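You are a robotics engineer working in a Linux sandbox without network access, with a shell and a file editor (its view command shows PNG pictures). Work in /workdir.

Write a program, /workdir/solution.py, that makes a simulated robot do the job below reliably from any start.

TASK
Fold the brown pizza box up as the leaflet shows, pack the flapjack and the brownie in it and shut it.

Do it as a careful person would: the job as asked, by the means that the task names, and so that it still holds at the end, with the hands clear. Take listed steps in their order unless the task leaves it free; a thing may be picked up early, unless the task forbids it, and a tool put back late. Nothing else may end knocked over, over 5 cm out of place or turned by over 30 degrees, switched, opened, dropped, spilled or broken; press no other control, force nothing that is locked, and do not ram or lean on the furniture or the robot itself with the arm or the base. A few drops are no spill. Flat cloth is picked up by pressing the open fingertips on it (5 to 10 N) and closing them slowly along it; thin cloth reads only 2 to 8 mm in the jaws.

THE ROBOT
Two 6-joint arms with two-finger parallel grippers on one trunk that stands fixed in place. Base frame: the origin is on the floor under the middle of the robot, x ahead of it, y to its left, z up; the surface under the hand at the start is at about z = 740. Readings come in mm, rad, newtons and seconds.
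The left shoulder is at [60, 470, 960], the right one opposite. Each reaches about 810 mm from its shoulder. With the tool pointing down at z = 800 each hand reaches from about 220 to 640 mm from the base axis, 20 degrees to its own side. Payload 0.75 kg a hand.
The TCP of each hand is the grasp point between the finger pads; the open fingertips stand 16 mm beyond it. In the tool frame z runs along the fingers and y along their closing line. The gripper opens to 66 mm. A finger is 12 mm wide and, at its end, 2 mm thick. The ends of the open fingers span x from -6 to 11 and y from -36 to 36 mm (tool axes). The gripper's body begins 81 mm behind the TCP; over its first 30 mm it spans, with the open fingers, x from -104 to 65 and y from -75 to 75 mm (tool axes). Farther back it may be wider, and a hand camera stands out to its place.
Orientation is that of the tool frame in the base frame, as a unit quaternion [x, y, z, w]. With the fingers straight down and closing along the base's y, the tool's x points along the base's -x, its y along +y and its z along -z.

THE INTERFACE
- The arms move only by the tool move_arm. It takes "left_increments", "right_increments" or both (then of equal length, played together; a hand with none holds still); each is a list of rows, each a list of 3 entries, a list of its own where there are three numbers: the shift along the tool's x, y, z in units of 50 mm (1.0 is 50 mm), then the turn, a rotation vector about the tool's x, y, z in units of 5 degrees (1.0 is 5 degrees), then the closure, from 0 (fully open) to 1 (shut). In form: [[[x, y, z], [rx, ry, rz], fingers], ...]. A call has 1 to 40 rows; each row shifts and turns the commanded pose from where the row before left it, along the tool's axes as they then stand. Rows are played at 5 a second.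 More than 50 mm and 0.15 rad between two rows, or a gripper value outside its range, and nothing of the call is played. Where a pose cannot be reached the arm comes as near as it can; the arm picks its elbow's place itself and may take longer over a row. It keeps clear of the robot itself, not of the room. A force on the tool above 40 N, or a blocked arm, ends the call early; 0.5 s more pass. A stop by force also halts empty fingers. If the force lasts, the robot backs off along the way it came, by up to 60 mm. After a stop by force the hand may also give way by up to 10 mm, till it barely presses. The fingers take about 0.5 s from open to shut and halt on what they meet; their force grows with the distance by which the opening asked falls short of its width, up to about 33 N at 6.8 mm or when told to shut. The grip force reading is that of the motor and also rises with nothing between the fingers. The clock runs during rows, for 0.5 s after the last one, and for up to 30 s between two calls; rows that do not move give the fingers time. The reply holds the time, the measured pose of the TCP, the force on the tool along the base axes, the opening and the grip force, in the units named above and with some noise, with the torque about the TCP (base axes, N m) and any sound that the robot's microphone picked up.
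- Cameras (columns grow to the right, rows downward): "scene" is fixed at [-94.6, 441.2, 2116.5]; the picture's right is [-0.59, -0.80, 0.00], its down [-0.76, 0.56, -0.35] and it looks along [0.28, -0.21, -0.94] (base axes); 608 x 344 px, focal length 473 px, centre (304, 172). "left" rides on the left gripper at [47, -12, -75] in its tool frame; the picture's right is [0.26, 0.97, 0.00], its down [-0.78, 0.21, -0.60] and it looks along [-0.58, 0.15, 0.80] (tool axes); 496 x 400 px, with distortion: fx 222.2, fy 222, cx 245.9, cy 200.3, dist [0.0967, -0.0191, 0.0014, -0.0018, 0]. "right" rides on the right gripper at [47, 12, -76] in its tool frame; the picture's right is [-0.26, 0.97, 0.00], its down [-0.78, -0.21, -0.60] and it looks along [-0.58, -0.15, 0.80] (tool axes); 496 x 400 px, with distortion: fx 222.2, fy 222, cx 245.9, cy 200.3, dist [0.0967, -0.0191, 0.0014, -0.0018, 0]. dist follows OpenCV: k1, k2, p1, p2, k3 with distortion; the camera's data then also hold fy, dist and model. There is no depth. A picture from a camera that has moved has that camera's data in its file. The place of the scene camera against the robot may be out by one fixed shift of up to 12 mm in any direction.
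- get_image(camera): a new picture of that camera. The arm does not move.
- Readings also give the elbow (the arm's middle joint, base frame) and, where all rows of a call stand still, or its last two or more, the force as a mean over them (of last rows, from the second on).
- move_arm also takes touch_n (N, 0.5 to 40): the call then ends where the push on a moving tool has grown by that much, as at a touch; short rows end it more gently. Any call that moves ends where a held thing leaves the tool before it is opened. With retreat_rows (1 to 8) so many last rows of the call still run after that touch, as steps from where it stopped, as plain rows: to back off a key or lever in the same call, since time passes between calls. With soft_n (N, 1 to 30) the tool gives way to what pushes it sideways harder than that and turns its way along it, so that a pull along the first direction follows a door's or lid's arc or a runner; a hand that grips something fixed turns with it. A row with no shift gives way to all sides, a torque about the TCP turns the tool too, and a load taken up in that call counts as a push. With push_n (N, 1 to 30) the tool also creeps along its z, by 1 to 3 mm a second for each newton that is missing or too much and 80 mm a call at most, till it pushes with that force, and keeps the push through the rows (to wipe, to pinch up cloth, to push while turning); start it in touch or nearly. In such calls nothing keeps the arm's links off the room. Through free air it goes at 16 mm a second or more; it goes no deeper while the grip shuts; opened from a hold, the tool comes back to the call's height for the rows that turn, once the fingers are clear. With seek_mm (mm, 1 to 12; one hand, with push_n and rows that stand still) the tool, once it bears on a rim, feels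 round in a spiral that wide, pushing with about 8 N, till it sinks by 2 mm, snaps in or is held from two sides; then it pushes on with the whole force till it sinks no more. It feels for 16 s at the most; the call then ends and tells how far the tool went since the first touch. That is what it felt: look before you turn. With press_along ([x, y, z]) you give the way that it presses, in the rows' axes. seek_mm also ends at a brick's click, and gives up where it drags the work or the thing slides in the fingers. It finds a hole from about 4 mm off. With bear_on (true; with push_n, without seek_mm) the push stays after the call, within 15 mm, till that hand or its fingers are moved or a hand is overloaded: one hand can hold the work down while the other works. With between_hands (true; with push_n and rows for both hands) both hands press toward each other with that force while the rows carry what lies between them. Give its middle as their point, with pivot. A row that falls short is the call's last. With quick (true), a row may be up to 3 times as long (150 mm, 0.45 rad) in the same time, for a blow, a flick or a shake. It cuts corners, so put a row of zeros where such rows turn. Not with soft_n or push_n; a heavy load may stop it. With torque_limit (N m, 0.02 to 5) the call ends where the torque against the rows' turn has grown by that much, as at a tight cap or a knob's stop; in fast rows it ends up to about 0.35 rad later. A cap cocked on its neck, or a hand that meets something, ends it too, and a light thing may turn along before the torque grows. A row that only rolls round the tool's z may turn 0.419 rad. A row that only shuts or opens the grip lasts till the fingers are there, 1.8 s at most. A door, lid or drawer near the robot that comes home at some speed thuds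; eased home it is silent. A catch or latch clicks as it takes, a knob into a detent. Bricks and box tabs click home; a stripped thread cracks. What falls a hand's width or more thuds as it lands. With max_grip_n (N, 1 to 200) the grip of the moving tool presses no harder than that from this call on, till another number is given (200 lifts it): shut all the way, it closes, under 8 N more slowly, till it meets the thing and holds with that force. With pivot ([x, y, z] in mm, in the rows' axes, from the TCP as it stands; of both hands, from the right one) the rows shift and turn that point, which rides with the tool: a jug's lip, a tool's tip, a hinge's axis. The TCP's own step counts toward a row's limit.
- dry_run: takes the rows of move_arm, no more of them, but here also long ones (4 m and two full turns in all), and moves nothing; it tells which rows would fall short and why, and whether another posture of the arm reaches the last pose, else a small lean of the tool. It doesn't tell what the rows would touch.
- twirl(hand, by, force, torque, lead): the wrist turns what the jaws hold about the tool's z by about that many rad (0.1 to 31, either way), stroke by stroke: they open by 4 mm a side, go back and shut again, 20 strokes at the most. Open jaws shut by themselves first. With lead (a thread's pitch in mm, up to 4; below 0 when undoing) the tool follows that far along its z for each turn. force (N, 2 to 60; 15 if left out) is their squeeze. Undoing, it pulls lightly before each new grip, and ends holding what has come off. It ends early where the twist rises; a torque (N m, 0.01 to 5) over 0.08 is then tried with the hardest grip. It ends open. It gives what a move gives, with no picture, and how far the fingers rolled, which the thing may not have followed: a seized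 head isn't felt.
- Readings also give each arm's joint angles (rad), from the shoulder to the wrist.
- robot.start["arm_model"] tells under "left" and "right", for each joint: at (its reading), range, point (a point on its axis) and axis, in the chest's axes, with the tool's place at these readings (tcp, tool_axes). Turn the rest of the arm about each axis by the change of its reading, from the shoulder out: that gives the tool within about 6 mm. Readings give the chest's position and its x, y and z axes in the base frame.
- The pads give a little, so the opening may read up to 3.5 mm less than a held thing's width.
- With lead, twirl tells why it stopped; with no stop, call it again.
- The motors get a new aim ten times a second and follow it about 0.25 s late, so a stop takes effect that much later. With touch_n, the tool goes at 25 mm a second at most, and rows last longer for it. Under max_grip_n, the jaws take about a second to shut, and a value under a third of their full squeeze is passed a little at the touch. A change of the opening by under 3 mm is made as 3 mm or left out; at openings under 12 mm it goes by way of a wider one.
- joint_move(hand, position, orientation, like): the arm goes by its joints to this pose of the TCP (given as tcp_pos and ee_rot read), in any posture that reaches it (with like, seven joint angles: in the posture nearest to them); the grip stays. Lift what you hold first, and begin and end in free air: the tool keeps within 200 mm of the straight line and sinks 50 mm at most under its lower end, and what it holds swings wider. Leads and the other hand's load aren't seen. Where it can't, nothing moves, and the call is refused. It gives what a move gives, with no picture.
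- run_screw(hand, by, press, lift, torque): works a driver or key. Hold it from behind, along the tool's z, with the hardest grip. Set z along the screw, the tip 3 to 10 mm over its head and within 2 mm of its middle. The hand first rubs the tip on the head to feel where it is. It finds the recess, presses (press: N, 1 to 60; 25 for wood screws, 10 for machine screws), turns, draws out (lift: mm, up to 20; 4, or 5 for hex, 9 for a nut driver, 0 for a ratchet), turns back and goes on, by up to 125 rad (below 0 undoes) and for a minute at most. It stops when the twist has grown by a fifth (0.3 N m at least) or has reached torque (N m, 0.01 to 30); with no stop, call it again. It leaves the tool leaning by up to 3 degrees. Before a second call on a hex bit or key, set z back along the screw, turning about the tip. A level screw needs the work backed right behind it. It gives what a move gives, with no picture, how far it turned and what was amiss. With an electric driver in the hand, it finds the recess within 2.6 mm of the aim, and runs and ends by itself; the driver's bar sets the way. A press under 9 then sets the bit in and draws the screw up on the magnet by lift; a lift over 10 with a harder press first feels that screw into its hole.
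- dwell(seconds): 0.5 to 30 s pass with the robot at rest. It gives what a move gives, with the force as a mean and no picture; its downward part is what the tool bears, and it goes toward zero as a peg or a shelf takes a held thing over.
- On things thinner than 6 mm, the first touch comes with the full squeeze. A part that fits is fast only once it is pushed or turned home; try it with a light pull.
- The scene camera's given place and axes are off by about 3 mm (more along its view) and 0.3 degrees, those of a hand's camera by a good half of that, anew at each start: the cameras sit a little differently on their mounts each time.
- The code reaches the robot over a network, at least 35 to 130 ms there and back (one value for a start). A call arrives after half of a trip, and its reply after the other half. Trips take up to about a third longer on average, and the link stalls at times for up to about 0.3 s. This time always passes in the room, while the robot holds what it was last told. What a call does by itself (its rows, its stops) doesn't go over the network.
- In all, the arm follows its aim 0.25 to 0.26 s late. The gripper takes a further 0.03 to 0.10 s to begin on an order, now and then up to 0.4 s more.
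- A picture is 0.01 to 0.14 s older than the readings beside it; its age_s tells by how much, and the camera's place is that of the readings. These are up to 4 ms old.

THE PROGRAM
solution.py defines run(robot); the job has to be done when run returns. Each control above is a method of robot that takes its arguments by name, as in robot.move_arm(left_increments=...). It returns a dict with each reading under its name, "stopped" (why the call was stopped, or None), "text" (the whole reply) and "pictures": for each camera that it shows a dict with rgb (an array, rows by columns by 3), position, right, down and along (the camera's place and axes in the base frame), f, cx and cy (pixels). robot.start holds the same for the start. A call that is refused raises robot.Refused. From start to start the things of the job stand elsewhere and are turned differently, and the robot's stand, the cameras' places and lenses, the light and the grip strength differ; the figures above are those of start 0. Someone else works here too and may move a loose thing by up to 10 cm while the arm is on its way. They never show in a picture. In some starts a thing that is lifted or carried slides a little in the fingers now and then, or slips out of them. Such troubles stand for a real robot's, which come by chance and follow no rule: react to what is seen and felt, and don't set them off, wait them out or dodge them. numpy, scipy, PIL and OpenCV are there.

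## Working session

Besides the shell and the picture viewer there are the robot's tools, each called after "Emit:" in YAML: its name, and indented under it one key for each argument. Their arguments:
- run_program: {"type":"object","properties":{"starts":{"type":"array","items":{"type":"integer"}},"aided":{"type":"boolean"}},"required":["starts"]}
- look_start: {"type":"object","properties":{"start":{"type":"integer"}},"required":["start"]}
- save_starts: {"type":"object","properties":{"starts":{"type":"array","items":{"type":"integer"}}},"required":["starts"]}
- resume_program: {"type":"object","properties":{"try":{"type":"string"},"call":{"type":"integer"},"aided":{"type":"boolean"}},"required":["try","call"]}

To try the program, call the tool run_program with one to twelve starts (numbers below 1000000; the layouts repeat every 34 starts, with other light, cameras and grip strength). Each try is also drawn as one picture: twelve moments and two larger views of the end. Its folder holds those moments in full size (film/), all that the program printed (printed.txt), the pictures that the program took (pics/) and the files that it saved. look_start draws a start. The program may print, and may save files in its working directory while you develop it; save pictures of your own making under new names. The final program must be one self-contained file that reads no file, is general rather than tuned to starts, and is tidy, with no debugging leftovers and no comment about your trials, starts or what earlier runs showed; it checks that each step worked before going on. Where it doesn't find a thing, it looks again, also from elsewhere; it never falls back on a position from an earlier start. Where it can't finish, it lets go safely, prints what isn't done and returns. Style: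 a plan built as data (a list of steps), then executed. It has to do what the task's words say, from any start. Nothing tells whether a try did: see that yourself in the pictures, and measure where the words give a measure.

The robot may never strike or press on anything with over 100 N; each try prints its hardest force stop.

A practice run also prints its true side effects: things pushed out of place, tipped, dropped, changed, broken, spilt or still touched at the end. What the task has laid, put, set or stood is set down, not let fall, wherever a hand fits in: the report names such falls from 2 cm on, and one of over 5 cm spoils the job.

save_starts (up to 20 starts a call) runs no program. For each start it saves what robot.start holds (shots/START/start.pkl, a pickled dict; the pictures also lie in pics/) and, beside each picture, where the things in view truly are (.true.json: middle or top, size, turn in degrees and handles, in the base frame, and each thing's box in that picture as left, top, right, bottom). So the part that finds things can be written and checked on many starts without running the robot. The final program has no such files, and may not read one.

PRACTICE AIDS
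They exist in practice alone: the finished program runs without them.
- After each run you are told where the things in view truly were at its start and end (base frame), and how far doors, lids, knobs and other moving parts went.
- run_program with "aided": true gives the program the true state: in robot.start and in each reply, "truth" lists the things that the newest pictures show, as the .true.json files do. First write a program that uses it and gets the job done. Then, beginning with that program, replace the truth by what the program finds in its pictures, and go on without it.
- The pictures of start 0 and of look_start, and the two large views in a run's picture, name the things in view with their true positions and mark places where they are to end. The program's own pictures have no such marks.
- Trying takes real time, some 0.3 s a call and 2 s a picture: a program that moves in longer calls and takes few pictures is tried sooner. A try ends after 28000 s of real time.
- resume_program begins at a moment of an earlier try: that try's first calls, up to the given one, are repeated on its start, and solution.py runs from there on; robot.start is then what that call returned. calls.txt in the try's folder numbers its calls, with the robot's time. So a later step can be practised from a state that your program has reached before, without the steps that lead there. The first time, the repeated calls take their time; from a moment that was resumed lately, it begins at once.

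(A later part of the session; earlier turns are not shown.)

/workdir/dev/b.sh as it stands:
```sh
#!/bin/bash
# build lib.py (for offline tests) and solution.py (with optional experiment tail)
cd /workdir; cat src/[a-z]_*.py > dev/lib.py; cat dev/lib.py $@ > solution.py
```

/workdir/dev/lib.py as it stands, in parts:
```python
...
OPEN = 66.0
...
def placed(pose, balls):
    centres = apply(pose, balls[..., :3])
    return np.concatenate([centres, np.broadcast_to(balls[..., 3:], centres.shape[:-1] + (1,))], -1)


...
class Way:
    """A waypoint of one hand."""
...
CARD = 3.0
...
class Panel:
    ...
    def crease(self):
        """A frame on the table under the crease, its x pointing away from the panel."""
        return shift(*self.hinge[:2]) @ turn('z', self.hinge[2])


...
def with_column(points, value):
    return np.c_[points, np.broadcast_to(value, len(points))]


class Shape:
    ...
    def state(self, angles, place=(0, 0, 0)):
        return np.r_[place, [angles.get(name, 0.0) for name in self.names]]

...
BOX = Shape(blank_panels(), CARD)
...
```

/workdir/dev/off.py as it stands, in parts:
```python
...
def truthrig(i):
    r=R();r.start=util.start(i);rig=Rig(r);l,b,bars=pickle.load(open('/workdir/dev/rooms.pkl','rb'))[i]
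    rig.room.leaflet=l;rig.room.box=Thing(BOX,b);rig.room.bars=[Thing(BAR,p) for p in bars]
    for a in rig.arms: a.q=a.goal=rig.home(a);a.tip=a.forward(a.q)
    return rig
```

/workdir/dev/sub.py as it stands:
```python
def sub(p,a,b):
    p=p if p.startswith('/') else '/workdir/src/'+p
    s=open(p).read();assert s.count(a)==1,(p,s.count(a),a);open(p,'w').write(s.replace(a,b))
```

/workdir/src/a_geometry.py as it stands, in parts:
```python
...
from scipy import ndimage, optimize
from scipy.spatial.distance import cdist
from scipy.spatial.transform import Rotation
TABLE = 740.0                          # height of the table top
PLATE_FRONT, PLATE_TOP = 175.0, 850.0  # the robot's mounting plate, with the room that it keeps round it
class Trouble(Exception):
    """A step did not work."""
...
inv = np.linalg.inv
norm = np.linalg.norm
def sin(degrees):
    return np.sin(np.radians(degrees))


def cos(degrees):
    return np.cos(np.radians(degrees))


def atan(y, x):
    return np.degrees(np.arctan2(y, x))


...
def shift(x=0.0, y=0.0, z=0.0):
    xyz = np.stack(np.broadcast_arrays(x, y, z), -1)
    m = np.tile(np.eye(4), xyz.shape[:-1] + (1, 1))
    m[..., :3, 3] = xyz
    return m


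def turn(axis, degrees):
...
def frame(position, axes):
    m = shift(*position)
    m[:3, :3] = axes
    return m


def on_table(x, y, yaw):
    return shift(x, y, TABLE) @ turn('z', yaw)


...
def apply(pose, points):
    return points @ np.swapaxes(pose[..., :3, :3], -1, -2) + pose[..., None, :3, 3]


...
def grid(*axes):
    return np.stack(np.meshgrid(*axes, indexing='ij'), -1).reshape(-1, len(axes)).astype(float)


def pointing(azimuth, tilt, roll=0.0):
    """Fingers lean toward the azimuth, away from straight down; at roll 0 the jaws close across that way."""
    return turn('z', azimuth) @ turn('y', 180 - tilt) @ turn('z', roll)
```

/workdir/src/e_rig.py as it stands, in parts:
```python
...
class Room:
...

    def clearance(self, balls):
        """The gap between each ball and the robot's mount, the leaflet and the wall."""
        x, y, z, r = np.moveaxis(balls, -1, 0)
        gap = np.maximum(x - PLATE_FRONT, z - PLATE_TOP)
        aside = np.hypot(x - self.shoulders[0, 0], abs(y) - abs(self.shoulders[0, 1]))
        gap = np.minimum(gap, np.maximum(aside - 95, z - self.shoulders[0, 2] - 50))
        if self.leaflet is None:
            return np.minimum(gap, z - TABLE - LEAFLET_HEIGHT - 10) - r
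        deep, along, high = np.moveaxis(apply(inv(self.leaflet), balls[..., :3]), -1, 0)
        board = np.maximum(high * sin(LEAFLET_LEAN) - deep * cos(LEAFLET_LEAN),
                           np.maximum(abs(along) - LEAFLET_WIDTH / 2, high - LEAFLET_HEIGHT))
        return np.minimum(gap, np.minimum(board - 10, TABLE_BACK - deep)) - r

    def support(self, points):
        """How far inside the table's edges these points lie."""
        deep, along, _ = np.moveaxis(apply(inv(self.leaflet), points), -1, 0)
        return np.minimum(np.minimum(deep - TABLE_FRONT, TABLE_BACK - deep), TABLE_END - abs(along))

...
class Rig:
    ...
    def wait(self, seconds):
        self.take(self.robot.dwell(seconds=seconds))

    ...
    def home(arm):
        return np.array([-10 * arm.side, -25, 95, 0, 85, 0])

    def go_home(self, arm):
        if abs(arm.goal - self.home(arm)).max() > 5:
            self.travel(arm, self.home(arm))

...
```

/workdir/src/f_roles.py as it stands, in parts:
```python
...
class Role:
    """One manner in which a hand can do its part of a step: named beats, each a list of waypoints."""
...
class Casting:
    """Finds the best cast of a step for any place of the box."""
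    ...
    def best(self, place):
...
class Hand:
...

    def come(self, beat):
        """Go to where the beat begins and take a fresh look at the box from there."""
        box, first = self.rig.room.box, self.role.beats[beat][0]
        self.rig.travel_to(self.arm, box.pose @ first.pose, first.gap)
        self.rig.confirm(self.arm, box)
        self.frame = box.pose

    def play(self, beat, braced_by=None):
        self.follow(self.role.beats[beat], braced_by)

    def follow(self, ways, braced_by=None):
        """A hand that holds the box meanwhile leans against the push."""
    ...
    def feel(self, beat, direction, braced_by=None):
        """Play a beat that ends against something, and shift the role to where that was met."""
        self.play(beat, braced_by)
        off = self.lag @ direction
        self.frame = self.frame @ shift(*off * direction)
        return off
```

```bash
cd /workdir; cat > src/g_steps.py <<'E'


# ---------------------------------------------------------------- the steps

SIDES = {'right': 1, 'left': -1}
FRONT = ('front wall', 'wall top', 'inner wall')
FRONT_EARS = ('right front ear', 'left front ear')
WALLS = ('right wall', 'left wall')
LID = ('back wall', 'lid', 'flap', 'right wing', 'left wing')
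SPRING_BACK = .585                     # a crease that is held for SETTING seconds keeps this share of its angle
SETTING = 7
HOVER = 100.0
UP = np.array([0, 0, 1.])


def leaning(lean, side, flip):
    """Fingers down, leaning toward x and toward y; the jaws close along x."""
    return turn('y', -lean) @ turn('x', side) @ pointing(0, 0, 90 * flip)


def rear_tip(hand, gap):
    """The lowest corner of the rear finger of a leaning hand, in the hand's own frame."""
    return shift(-5 * np.sign(round(hand[2, 0], 1)), -np.sign(hand[0, 1]) * gap / 2)


def on_arc(angle, radius, height=0.0):
    """x and z of a point on a panel that is folded up by the angle, in the frame of its crease."""
    return -radius * cos(angle), height + radius * sin(angle)


def push(angle, inward, onward):
    """A force on a panel that is folded up by the angle: toward its crease, and round it."""
    return inward * cos(angle) + onward * sin(angle), 0, onward * cos(angle) - inward * sin(angle)


def within(pose, **beats):
    return {beat: [way.within(pose) for way in ways] for beat, ways in beats.items()}


def pressing(spots, force):
    """Roles that hold the box down with shut fingers on one of the spots."""
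    for spot, azimuth, tilt, roll in itertools.product(spots, range(0, 360, 45), (15, 33, 50), range(0, 360, 90)):
        above, near, on = (shift(*spot, z) @ pointing(azimuth, tilt, roll) for z in (HOVER, CARD + 9, CARD))
        yield Role({'hold': [Way(above, 0), Way(near, 0), Way(on, 0, (0, 0, -3), pace=3), Way(on, 0, (0, 0, -force / 2)),
                             Way(on, 0, (0, 0, -force), rest=1)],
                    'let go': [Way(on, 0, (0, 0, -force / 3)), Way(near, 0, pace=5), Way(above, 0)]}, cost=tilt / 20)


def pinch(angles, panel, side, u, v, tilt, flip):
    """The hand astride an upright panel at a point of the blank; a tilt above zero points it toward the lid."""
    part = shift(z=-TABLE) @ BOX.parts(BOX.state(angles))[BOX.names.index(panel)]
    return part @ shift(side * u, v, CARD / 2) @ turn('z', 90 + side * (90 - tilt)) @ turn('y', 90) @ turn('z', 90 * flip)


def wall_grips(angles, places, tilts):
    """Poses astride the side walls that stand."""
    for (name, side), v, tilt, flip in itertools.product(SIDES.items(), places, tilts, (1, -1)):
        if angles.get(f'{name} wall', 0) > 70:
            yield pinch(angles, f'{name} wall', side, 86.5 + 32 + abs(tilt) / 8, v, tilt, flip)


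def taking(pose, gap=44):
    return [Way(shift(z=65) @ pose, gap), Way(pose, gap), Way(pose, 0, rest=3)]


def leaving(pose, gap=30):
    return [Way(pose, gap, rest=2), Way(shift(z=65) @ pose, gap)]


def check_pinch(hand):
    if not 1 < hand.arm.width < 6:
        raise Trouble(f'the {hand.arm.name} hand has no card in it')


class Step:
    title = ''
    order = ()                         # of the beats of all its parts
    touched = ()                       # the panels that the leading hand may touch
    course = [{}]                      # angles that the box goes through; the last are the result
    mishaps = []                       # angles that it may be left with instead
    supports = np.zeros((0, 2))        # points in the box's frame that need the table under them
    focus = (0, 0)                     # the point from above which the result shows

    def parts(self, angles):
        """The roles for the leading hand; then for each part of the other hand its roles and what they touch."""
        raise NotImplementedError

    def perform(self, rig, *hands):
        raise NotImplementedError

    def done(self, rig):
        raise NotImplementedError


class Crease(Step):
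    """Lift a flat panel by its edge, and bend it so far over that it springs back to the angle wanted."""
    order = ('hold', 'touch', 'push', 'flick', 'reach', 'bend', 'back', 'let go')

    def __init__(self, panel, length, angle, least, carried=()):
        self.title, self.panel, self.length = f'fold up the {panel}', panel, length
        self.angle, self.least, self.peak, self.reached = angle, least, angle / SPRING_BACK, None
        self.touched, self.crease = (panel, *carried), BOX.panels[panel].crease
        self.course = [{panel: a} for a in (60, 120, self.peak)] + [{panel: angle} | dict.fromkeys(carried, -20)]
        self.mishaps = [{panel: a} | dict.fromkeys(carried, 0) for a in (0, 20, 40, 65)]
        self.supports = apply(self.crease, np.array([[-length - 10, 0, 0], [100, 0, 0]]))[:, :2]
        self.focus = self.supports[1]

    def parts(self, angles):
        spots = apply(self.crease, with_column(grid([100, 125], [-25, 25]), 0))[:, :2]
        return [(self.lifting(angles.get(self.panel, 0), side, flip) for side in (-35, -25, -15, 15, 25, 35)
                 for flip in (1, -1)), (pressing(spots, 26), ())]

    def lifting(self, start, side, flip):
        hand, edge, radius = leaning(9, side, flip), self.length, self.length - 12

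        def at(x, z, gap=OPEN, **more):
            return Way(shift(x, 0, z) @ hand @ inv(rear_tip(hand, gap)), gap, **more)

        def on_face(angle, force, gap=22, **more):
            return at(*on_arc(angle - atan(CARD / 2, radius), radius, CARD / 2), gap, load=push(angle, 0, force), **more)

        outside, rest = -edge - 11, self.peak * SPRING_BACK
        if start < 10:
            beats = dict(
                touch=[at(outside, HOVER - 10), at(outside, 12), at(outside, 0, load=(0, 0, -8), pace=4, rest=1)],
                push=[at(outside + 2, 0, load=(0, 0, -2)), at(-edge, 0, load=(0, 0, -2), pace=3),
                      at(-edge, 0, load=push(0, 9, 0)), at(-edge, 0, load=push(0, 18, 0), rest=1)],
                flick=[at(*on_arc(a, edge), load=push(a, 18, min(4, a / 3) + 1.5)) for a in np.linspace(0, 50, 9)[1:]])
        else:
            arc = [(a, edge - a / 4) for a in (3, 15, 30, 45) if a > min(start - 22, 40)]
            beats = dict(reach=[at(outside, HOVER - 10), at(outside, on_arc(*arc[0])[1])]
                         + [at(*on_arc(a, r), load=push(a, 0, 3), pace=6) for a, r in arc])
        return Role(within(
            self.crease, **beats,
            bend=[on_face(58, 4, OPEN, pace=5), on_face(86, 4, rest=1)]
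            + [on_face(a, 4, pace=8) for a in np.linspace(86, self.peak - 12, 7)[1:]] + [on_face(self.peak, 4, pace=4, rest=1)],
            back=[on_face(a, 0) for a in np.linspace(self.peak, rest, 6)[1:]]
            + [on_face(rest - 24, 0, 44), at(on_arc(rest - 24, radius)[0], HOVER - 10, 44)]), cost=abs(abs(side) - 22) / 6)

    def finger(self, hand):
        """At what angle about the crease the rear fingertip is, and how far from the crease."""
        tip = inv(hand.frame @ self.crease) @ hand.arm.tip
        x, _, z = (tip @ rear_tip(tip, hand.arm.gap))[:3, 3] - [0, 0, CARD / 2]
        return atan(z, -x) + atan(CARD / 2, np.hypot(x, z)), np.hypot(x, z)

    def perform(self, rig, hand, holder):
        holder.come('hold')
        holder.feel('hold', UP)
        if 'flick' in hand.role.beats:
            hand.come('touch')
            hand.feel('touch', UP)
            if hand.feel('push', self.crease[:3, 0], holder) > 9:
                raise Trouble('the finger rode over the edge')
            hand.play('flick', holder)
            if self.finger(hand)[1] < self.length - 9:
                raise Trouble('the finger slipped off the edge')
        else:
            hand.come('reach')
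            hand.play('reach', holder)
        hand.play('bend', holder)
        for force in range(8, 25, 4):
            if self.finger(hand)[0] > self.peak - 1.5:
                break
            load = self.crease[:3, :3] @ push(self.peak, 0, force)
            hand.follow([replace(hand.role.beats['bend'][-1], load=load)], holder)
        rig.wait(SETTING)
        self.reached = self.finger(hand)[0]
        hand.play('back', holder)
        holder.play('let go')

    def done(self, rig):
        angle = rig.room.box.angles[self.panel]
        if self.reached and self.angle / 2 < angle < self.least:
            self.peak = min(self.reached + (self.angle - angle) / SPRING_BACK, self.peak + 8, 168)
        self.reached = None
        return angle >= self.least


class Ear(Step):
    """Pinch an ear from above and twist it in."""
    order = ('hold', 'take', 'twist', 'back', 'let go')

    def __init__(self, side, end):
        self.panel, self.side, self.end = f'{side} {end} ear', SIDES[side], 1 if end == 'back' else -1
        self.title, self.touched, self.twisted = f'fold in the {self.panel}', (self.panel,), False
        self.course = [{self.panel: a} for a in (138, 80)]
        self.mishaps = [{self.panel: a} for a in (-30, 0, 30)]

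    def parts(self, angles):
        spots = grid([-45 * self.side], [-180, -40, 40, 130])
        return [(self.twisting(angles, tilt, flip) for tilt in (-15, 0, 15) for flip in (1, -1)), (pressing(spots, 15), ())]

    def twisting(self, angles, tilt, flip):
        def at(angle):
            return pinch(angles | {self.panel: angle}, self.panel, self.side, 86.5 + 30, self.end * (88.3 + 40),
                         tilt, flip)

        start = angles[self.panel]
        return Role({'take': taking(at(start), 52),
                     'twist': [Way(at(a), 0) for a in np.linspace(start, 138, 16)[1:]],
                     'back': [Way(at(a), 0) for a in np.linspace(138, 80, 6)[1:]] + leaving(at(80))}, abs(tilt) / 2)

    def perform(self, rig, hand, holder):
        holder.come('hold')
        holder.feel('hold', UP)
        hand.come('take')
        hand.play('take')
        check_pinch(hand)
        hand.play('twist')
        rig.wait(SETTING)
        check_pinch(hand)
        self.twisted = True
        hand.play('back')
        holder.play('let go')

    def done(self, rig):
        return self.twisted and rig.room.box.angles[self.panel] > 55


class RaiseFront(Step):
    """Tip the box up by a side wall, put a finger under the front and fold that up at its lowest crease."""
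    title = 'fold up the front wall'
    order = ('take', 'tip', 'under', 'lower', 'hold', 'fold', 'back', 'let go')
    touched = FRONT
    course = [{'front wall': a} for a in (20, 92, 48)]
    mishaps = [{'front wall': a} for a in (0, 15, 30)]
    supports = np.array([[0, -150.]])
    focus = (0, -40)

    def parts(self, angles):
        return [(self.folding(side, flip) for side in (-30, -15, 0, 15, 30) for flip in (1, -1)),
                (map(self.tipping, wall_grips(angles, (-20, 10, 40), (-40, -20, 0))), WALLS),
                (pressing(grid([-25, 25], [0, 35]), 20), ())]

    @staticmethod
    def tipping(grip):
        lid_end = shift(y=372)
        return Role({'take': taking(grip), 'tip': [Way(lid_end @ turn('x', -4.5) @ inv(lid_end) @ grip, 0, pace=6)],
                     'lower': [Way(shift(z=2) @ grip, 0, pace=6)] + leaving(shift(z=2) @ grip, 44)})

    @staticmethod
    def folding(side, flip):
        def at(x, z, lean, **more):
            hand = leaning(lean, side, flip)
            return Way(shift(x, 0, z) @ hand @ inv(rear_tip(hand, OPEN)), **more)

        return Role(within(
            BOX.panels['front wall'].crease,
            under=[at(-175, 60, 50), at(-165, 8, 50), at(-100, 8, 50, pace=10), at(-95, 18, 50, pace=10)],
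            fold=[at(*on_arc(a, r), lean, pace=10)
                  for a, r, lean in ((25, 95, 45), (45, 92, 35), (60, 90, 25), (75, 90, 15), (92, 90, 10))],
            back=[at(*on_arc(a, r), 10) for a, r in ((70, 90), (45, 105), (42, 150))] + [at(-130, 140, 10)]),
            cost=abs(side) / 8)

    def perform(self, rig, hand, lifter, holder):
        hand.come('under')
        lifter.come('take')
        lifter.play('take')
        check_pinch(lifter)
        lifter.play('tip')
        check_pinch(lifter)
        hand.play('under')
        lifter.play('lower')
        holder.come('hold', look=False)
        holder.feel('hold', UP)
        hand.play('fold')
        rig.wait(3)
        hand.play('back')
        holder.play('let go')

    def done(self, rig):
        return rig.room.box.angles['front wall'] > 36


class RollFront(Step):
    """Roll the inner wall over the front ears, then squeeze and rock it till its tabs click into the base."""
    title = 'roll the inner wall over and lock it'
    order = ('hold', 'roll', 'clasp', 'let go', 'squeeze', 'rock', 'leave')
    touched = FRONT + FRONT_EARS
    course = [dict(zip(FRONT, (90, 80, 100))) | dict.fromkeys(FRONT_EARS + WALLS, 90)]
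    mishaps = [dict(zip(FRONT, angles)) for angles in ((48, 0, 0), (52, 30, 15), (52, 54, 32), (55, 50, 60))]
    focus = (0, -40)
    clicked = False

    def parts(self, angles):
        return [(self.rolling(side, flip) for side in (-20, -10, 0, 10, 20) for flip in (1, -1)),
                (pressing(grid([-25, 25], [35, 70]), 20), ())]

    @staticmethod
    def rolling(side, flip):
        def ahead(x, z, lean, load=(0, 0, 0), pace=8):
            return Way(shift(x, 0, z) @ leaning(lean, side, flip) @ shift(y=-flip * OPEN / 2), OPEN, load, pace)

        def astride(x, z, lean, gap, **more):
            return Way(shift(x, 0, z) @ leaning(lean, side, flip), gap, **more)

        over = [ahead(*on_arc(90 + a, 24, 58.6), 25 if a < 30 else 15, np.add(push(90 + a, 0, 6), (2, 0, 0)))
                for a in range(20, 121, 20)]
        return Role(within(
            BOX.panels['front wall'].crease,
            roll=[ahead(-110, 140, 25), ahead(-95, 70, 25, pace=20), ahead(-50, 75, 25, (2, 0, 0)),
                  ahead(-3, 82.6, 25, (4, 0, 0)), *over, ahead(28, 36, 8, (0, 0, -4)), ahead(28, 28, 4, (0, 0, -3))],
            clasp=[astride(8, 24, 0, 40, rest=1), astride(13, 26, 0, 29, rest=1)],
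            squeeze=[astride(7, 24, -15, 29, pace=3), astride(7, 24, -15, 0, load=(0, 0, -4), rest=3)],
            rock=[astride(x, 24, lean, 0, load=(0, 0, -4), rest=2)
                  for lean, x in ((-10, 5), (-5, 4), (0, 3.5), (4, 3.5), (-5, 3), (-12, 1))],
            leave=[astride(3.5, 24, 0, 0)] + leaving(astride(3.5, 24, 0, 0).pose, 26)), cost=abs(side) / 4)

    def perform(self, rig, hand, holder):
        holder.come('hold')
        holder.feel('hold', UP)
        hand.come('roll')
        rig.heard = ''
        hand.play('roll', holder)
        hand.play('clasp', holder)
        holder.play('let go')
        rig.room.box.expect_angles(self.course[-1], 5)
        rig.go_home(holder.arm)
        hand.play('squeeze')
        for _ in range(4):
            hand.play('rock')
            if 'click' in rig.heard:
                self.clicked = True
                break
        hand.play('leave')

    def done(self, rig):
        return rig.room.box.angles['front wall'] > 80


def on_lid(back_wall, lid, along, off=0.0):
    """The point so far along the lid from its crease and so far off its outer face."""
    pose = (shift(0, 91.5, CARD / 2) @ turn('x', back_wall) @ shift(y=57) @ turn('x', lid)
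            @ shift(0, along, -CARD / 2 - off))
    return shift(*pose[:3, 3])


class Shut(Step):
    """One hand pushes the lid up and over; the other curls the flap in behind the front wall and presses the lid home."""
    title = 'shut the lid'
    order = ('take', 'start', 'raise', 'free', 'lower', 'catch', 'block', 'tuck', 'press', 'off', 'leave')
    touched = LID
    course = [{'back wall': b, 'lid': a} for b, a in ((30, 5), (60, 10), (90, 20), (90, 45))] + [
        {'back wall': 89, 'lid': 92, 'flap': 87, 'right back ear': 90, 'left back ear': 90}]
    mishaps = [{'back wall': b, 'lid': a} for b, a in ((0, 0), (15, 2), (45, 10), (50, 30), (85, 45), (85, 65), (88, 78))]

    def parts(self, angles):
        return [(self.pushing(angles['flap'], side, roll) for side in range(-40, 41, 10) for roll in range(0, 360, 45)),
                (map(self.steadying, wall_grips(angles, (-45, -30), (45, 55))), WALLS + LID),
                ((self.tucking(side, flip) for side in (-20, -10, 0, 10, 20) for flip in (1, -1)), LID)]

    @staticmethod
    def steadying(grip):
        back = grip @ shift(z=-90)
        return Role({'take': [Way(back, 30), Way(grip, 30), Way(grip, 0, (0, 0, -2), rest=3)],
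                     'free': [Way(grip, 26, rest=2), Way(back, 26)]})

    @staticmethod
    def pushing(flap, side, roll):
        def at(point, tilt, **more):
            return Way(point @ turn('x', -tilt) @ turn('y', side) @ pointing(-90, 0, roll), 0, **more)

        def under_flap(angle):
            point = shift(0, 91.5, CARD / 2) @ turn('x', angle) @ shift(y=230.5) @ turn('x', flap) @ shift(0, 22, -5)
            return at(shift(*point[:3, 3]), 55, pace=12)

        return Role({
            'start': [at(shift(0, 390, HOVER), 55), at(shift(0, 380, 16), 55), *map(under_flap, range(0, 41, 8))],
            'raise': [*map(under_flap, (30, 20, 10)), at(shift(0, 360, 17), 55), at(shift(0, 295, 17), 55, pace=12)]
            + [at(on_lid(*pose), tilt, pace=12)
               for *pose, tilt in ((40, 8, 145, 60), (80, 14, 135, 55), (90, 20, 130, 50), (90, 42, 128, 45))],
            'lower': [at(on_lid(90, 52, 110), 50, pace=8), at(on_lid(90, 62, 95), 55, pace=8)],
            'block': [at(on_lid(90, 62, 80, 20), 55), at(shift(0, 125, 100), 50), at(shift(0, 125, 45), 35),
                      at(shift(0, 96, 45), 30, pace=10)],
            'leave': [at(shift(0, 125, 45), 30), at(shift(0, 135, HOVER + 20), 30)]}, cost=abs(side) / 8)

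    @staticmethod
    def tucking(side, flip):
        def at(short, tilt, gap, onward=0, down=0):
            upper = on_lid(90, 90 - short, 143.5)
            return Way(upper @ turn('z', 90) @ leaning(tilt, side, flip) @ shift(y=-flip * gap / 2), gap,
                       (0, onward, -down), pace=8)

        first = at(38, 30, OPEN)
        return Role({
            'catch': [Way(shift(0, -90, 50) @ first.pose), replace(first, pace=20), at(25, 30, OPEN, 0, 2)],
            'tuck': [at(24, 33, 52, 2, 2), at(22, 35, 39, 3, 3), at(16, 41, 39, 3, 3), at(12, 44, 39, 3, 3),
                     at(12, 25, 50, 0, 3), at(11, 12, OPEN, 0, 3)],
            'press': [at(5, 10, OPEN, 0, 4), at(0, 10, OPEN, 0, 6)],
            'off': [at(3, 10, OPEN), replace(at(28, 10, OPEN), pace=20)]}, cost=abs(side) / 4)

    def perform(self, rig, pusher, steadier, tucker):
        steadier.come('take')
        steadier.play('take')
        check_pinch(steadier)
        pusher.come('start')
        pusher.play('start')
        rig.wait(4)
        pusher.play('raise')
        rig.wait(4)
        steadier.play('free')
        pusher.play('lower')
        rig.room.box.expect_angles({'back wall': 90, 'lid': 66}, 5)
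        tucker.come('catch', look=False)
        tucker.play('catch')
        pusher.play('block')
        tucker.play('tuck', pusher)
        tucker.play('press', pusher)
        rig.wait(8)
        tucker.play('off')
        pusher.play('leave')

    def done(self, rig):
        angles = rig.room.box.angles
        return angles['back wall'] + angles['lid'] > 175


def bar_grips():
    """Poses across a bar, in its own frame, and what each costs."""
    for along, tilt, roll in itertools.product((-20, 0, 20), range(-50, 51, 10), (0, 180)):
        yield shift(0, along, 4 + 5 * sin(abs(tilt))) @ pointing(90, tilt, roll), abs(tilt) / 12 + abs(along) / 5


class Pack(Step):
    """Lay a bar across the base of the box."""
    order = ('put', 'leave')

    def __init__(self, bar, v):
        self.title, self.bar, self.slot = 'pack a bar', bar, shift(0, v, CARD) @ turn('z', 90)

    def parts(self, angles):
        return [(self.packing(grip, cost, about) for grip, cost in bar_grips() for about in (0, 180))]

    def packing(self, grip, cost, about):
        put, pick = self.slot @ turn('z', about) @ grip, self.bar.pose @ grip
        return Role({'put': [Way(shift(z=75) @ put, 0), Way(put, 0)], 'leave': [Way(shift(z=75) @ put, 58)]}, cost,
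                    {'pick': [Way(shift(z=50) @ pick), Way(pick)]})


def folding_steps():
    """The leaflet's steps, up to the open box."""
    return ([Crease(f'{side} wall', 57.7, 89, 85, [f'{side} front ear', f'{side} back ear']) for side in SIDES]
            + [Ear(side, end) for end in ('front', 'back') for side in SIDES]
            + [RaiseFront(), RollFront()]
            + [Crease(f'{side} wing', 50, 91, 86) for side in SIDES] + [Crease('flap', 50, 62, 45)])
E
cat > src/h_plan.py <<'E'


# ---------------------------------------------------------------- where the box has to lie

SPACING = np.array([20, 30, 8.])       # of the places that are weighed: x, y, yaw
SWING = np.array([1, 1, 4.])           # mm that a change of x, y and yaw counts as
LEAST_SPARE = 2.0


def thinned(balls, cell):
    return balls[np.unique(np.round(balls[:, :3] / cell), axis=0, return_index=True)[1]]


def box_room(room, course, places, supports=np.zeros((0, 2))):
    """How much room the box has at each of the places, while it goes through these angles."""
    poses = on_table(*places.T)
    spare = room.support(apply(poses, with_column(grid([-66, 66], [-70, 130]), 0))).min(1)
    spare = np.minimum(spare, room.support(apply(poses, with_column(supports, 0))).min(1, initial=np.inf))
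    balls = thinned(np.vstack([BOX.balls(BOX.state(angles)) for angles in course]) - [0, 0, TABLE, 0], 16)
    for some in np.array_split(np.flatnonzero(spare > 0), len(places) // 500 + 1):
        world = placed(poses[some], balls)
        spare[some] = np.minimum(spare[some], room.clearance(world, low=balls[:, 2] < 25).min(1))
    return spare


class Stations:
    """Weighs the places on the table for each step, and picks a row of them that takes few moves of the box."""

    def __init__(self, rig):
        self.rig, self.known = rig, {}
        axes = [np.arange(240, 750, SPACING[0]), np.arange(-360, 421, SPACING[1]),
                rig.room.box.state[2] + np.arange(-88, 89, SPACING[2])]
        self.places, self.shape = grid(*axes), tuple(map(len, axes))

    def spare(self, step, angles, places):
        casting = Casting(self.rig, step, angles)
        room = box_room(self.rig.room, [angles | change for change in step.course], places, step.supports)
        return np.array([min(spare, casting.best(place).spare) if spare > 0 else 0 for place, spare in zip(places, room)])

    def weighed(self, step, angles):
        """The places that are free before the step, in numbered regions, and what each has to spare for the step."""
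        key = step, isinstance(step, Pack) and tuple(np.round(step.bar.state / 10))
        if key not in self.known:
            free = box_room(self.rig.room, [angles], self.places) > 3
            regions = ndimage.label(free.reshape(self.shape), np.ones((3, 3, 3)))[0].ravel()
            spare = np.zeros(len(free))
            spare[free] = self.spare(step, angles, self.places[free])
            self.known[key] = regions, spare
        return self.known[key]

    def choose(self, steps):
        """A place for each of the steps."""
        here, angles = self.rig.room.box.state[:3], self.rig.room.box.angles
        places = np.vstack([self.places, here])
        reached, total, history = np.array([len(self.places)]), np.zeros(1), []
        for step in steps:
            regions, spare = self.weighed(step, angles)
            regions = np.r_[regions, regions[self.nearest_free(regions, here)]]
            spare = np.r_[spare, self.spare(step, angles, here[None]) if reached[-1] == len(self.places) else 0]
            able = np.flatnonzero(spare >= LEAST_SPARE)
            far = cdist(places[able] * SWING, places[reached] * SWING)
            moving = np.where((regions[able, None] == regions[reached]) & (able[:, None] < len(self.places)),
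                              3 + far / 150, np.inf)
            costs = total + np.where(far < 1e-6, 0, moving)
            if not np.isfinite(costs).any():
                raise Trouble(f'no place on the table to {step.title}')
            history.append((able, costs.argmin(1)))
            reached, total = able, costs.min(1) + np.maximum(16 - spare[able], 0) ** 2 / 20
            angles = angles | step.course[-1]
        k, row = total.argmin(), []
        for able, before in reversed(history):
            row.insert(0, places[able[k]])
            k = before[k]
        return row

    def nearest_free(self, regions, place):
        return np.where(regions > 0, norm((self.places - place) * SWING, axis=1), np.inf).argmin()

    def path(self, step, angles, start, end):
        """Places that lead from one place to another, in straight stretches."""
        regions = self.weighed(step, angles)[0]
        free = self.places[regions > 0]
        pairs = cKDTree(free / SPACING).query_pairs(1.8, output_type='ndarray').T
        links = coo_matrix((norm((free[pairs[0]] - free[pairs[1]]) * SWING, axis=1), pairs), (len(free),) * 2)
        k, last = (norm((free - place) * SWING, axis=1).argmin() for place in (start, end))
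        toward, corners = dijkstra(links, False, last, return_predecessors=True)[1], []
        while k >= 0:
            corners.append(free[k])
            k = toward[k]
        corners, path = corners + [end], [start]
        while corners:
            least = min(3, box_room(self.rig.room, [angles], path[-1][None])[0] - 1)
            for k in reversed(range(len(corners))):
                line = np.linspace(path[-1], corners[k], int(norm((corners[k] - path[-1]) * SWING) / 15) + 2)[1:]
                if box_room(self.rig.room, [angles], line).min() > least:
                    break
            path, corners = path + list(line), corners[k + 1:]
        return np.array(path)
E
cat > /tmp/s.py <<'E'
from sub import sub
sub('a_geometry.py','from scipy.spatial.distance','from scipy.sparse import coo_matrix\nfrom scipy.sparse.csgraph import dijkstra\nfrom scipy.spatial import cKDTree\nfrom scipy.spatial.distance')
sub('e_rig.py','''    def clearance(self, balls):
        """The gap between each ball and the robot's mount, the leaflet and the wall."""
        x, y, z, r = np.moveaxis(balls, -1, 0)
        gap = np.maximum(x - PLATE_FRONT, z - PLATE_TOP)
        aside = np.hypot(x - self.shoulders[0, 0], abs(y) - abs(self.shoulders[0, 1]))
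        gap = np.minimum(gap, np.maximum(aside - 95, z - self.shoulders[0, 2] - 50))
''','''    def clearance(self, balls, low=False):
        """The gap between each ball and the robot's mount, the leaflet and the wall. Low ones pass under the plate."""
        x, y, z, r = np.moveaxis(balls, -1, 0)
        aside = np.hypot(x - self.shoulders[0, 0], abs(y) - abs(self.shoulders[0, 1]))
        gap = np.minimum(np.maximum(x - PLATE_FRONT, z - PLATE_TOP), np.maximum(aside - 95, z - self.shoulders[0, 2] - 50))
        gap = np.where(low, np.hypot(x, y) - PLATE_FRONT, gap)
''')
sub('f_roles.py','''    def come(self, beat):''','''    def come(self, beat, look=True):''')
sub('f_roles.py','''        self.rig.confirm(self.arm, box)
''','''        if look:
            self.rig.confirm(self.arm, box)
''')
E
./py /tmp/s.py; dev/b.sh; cat > /tmp/t.py <<'E'
from off import *
for i in map(int,sys.argv[1:]):
  rig=truthrig(i);room=rig.room;t=time.time()
  steps=folding_steps()+[Shut()];S=Stations(rig)
  try: row=S.choose(steps)
  except Trouble as e: print(i,e);continue
  t1=time.time();row=S.choose(steps);t2=time.time()
  angles={};out=[];last=room.box.state[:3]
  for s,p in zip(steps,row):
    if norm(p-last)>0:
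        path=S.path(s,angles,last,p);out.append(f'| {p.round().astype(int)}/{len(path)}')
    out.append('%d'%S.spare(s,angles,p[None])[0]);last=p;angles=angles|s.course[-1]
  print(i,room.box.state[:3].round(),*out,'%.0fs %.1fs'%(t1-t,t2-t1),flush=True)
E
export OMP_NUM_THREADS=1;(./py /tmp/t.py 0 1 4 7 > /tmp/a.txt 2>&1 & ./py /tmp/t.py 12 24 21 31 > /tmp/b.txt 2>&1; wait); cat /tmp/a.txt /tmp/b.txt
```

```text
0 [312. 179.  24.] | [400  30  32]/13 17 14 | [400 -30   8]/9 23 24 13 16 20 | [ 320 -120    0]/10 16 16 | [ 380 -150   -8]/6 15 18 11 42s 0.6s
1 [353. 118.  39.] | [420  30  31]/9 17 15 | [380 -30   7]/10 24 24 21 9 20 10 | [ 480 -150   15]/12 13 13 17 | [ 440 -120   23]/5 11 36s 0.7s
4 [280. 250.  51.] | [380  60  35]/16 17 15 | [400 -30  11]/10 18 24 16 21 20 10 | [480 -90  27]/9 9 13 16 11 35s 0.4s
7 [288. 333.  76.] | [480  60  20]/28 14 11 | [380 180  44]/14 12 | [420  60  28]/11 24 24 17 20 11 | [640 120  92]/24 12 16 15 | [460  90 156]/22 11 37s 0.3s
12 [330.   9.   0.] 8 | [420 -60   8]/9 13 | [400 -30   8]/4 20 24 13 16 20 | [380 -90   8]/6 16 14 | [ 380 -150   -8]/7 15 13 11 41s 0.7s
24 [468. 274.  10.] | [420   0 -30]/23 16 14 16 16 | [360   0 -14]/7 17 17 17 16 | [ 460 -180   10]/17 20 13 23 | [ 440 -120   10]/6 11 64s 0.4s
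21 [331. 264.  29.] | [440 -30 -43]/42 14 15 24 17 | [460  30  21]/26 24 18 20 11 | [ 620 -120   45]/17 15 13 18 | [500 -60  21]/12 11 33s 0.3s
31 [324. 270.  69.] | [420  90   5]/23 12 11 | [320 180   5]/10 11 | [420  60  29]/14 24 24 20 18 11 | [660 120  93]/25 15 14 13 | [460  90 149]/22 11 35s 0.4s
```

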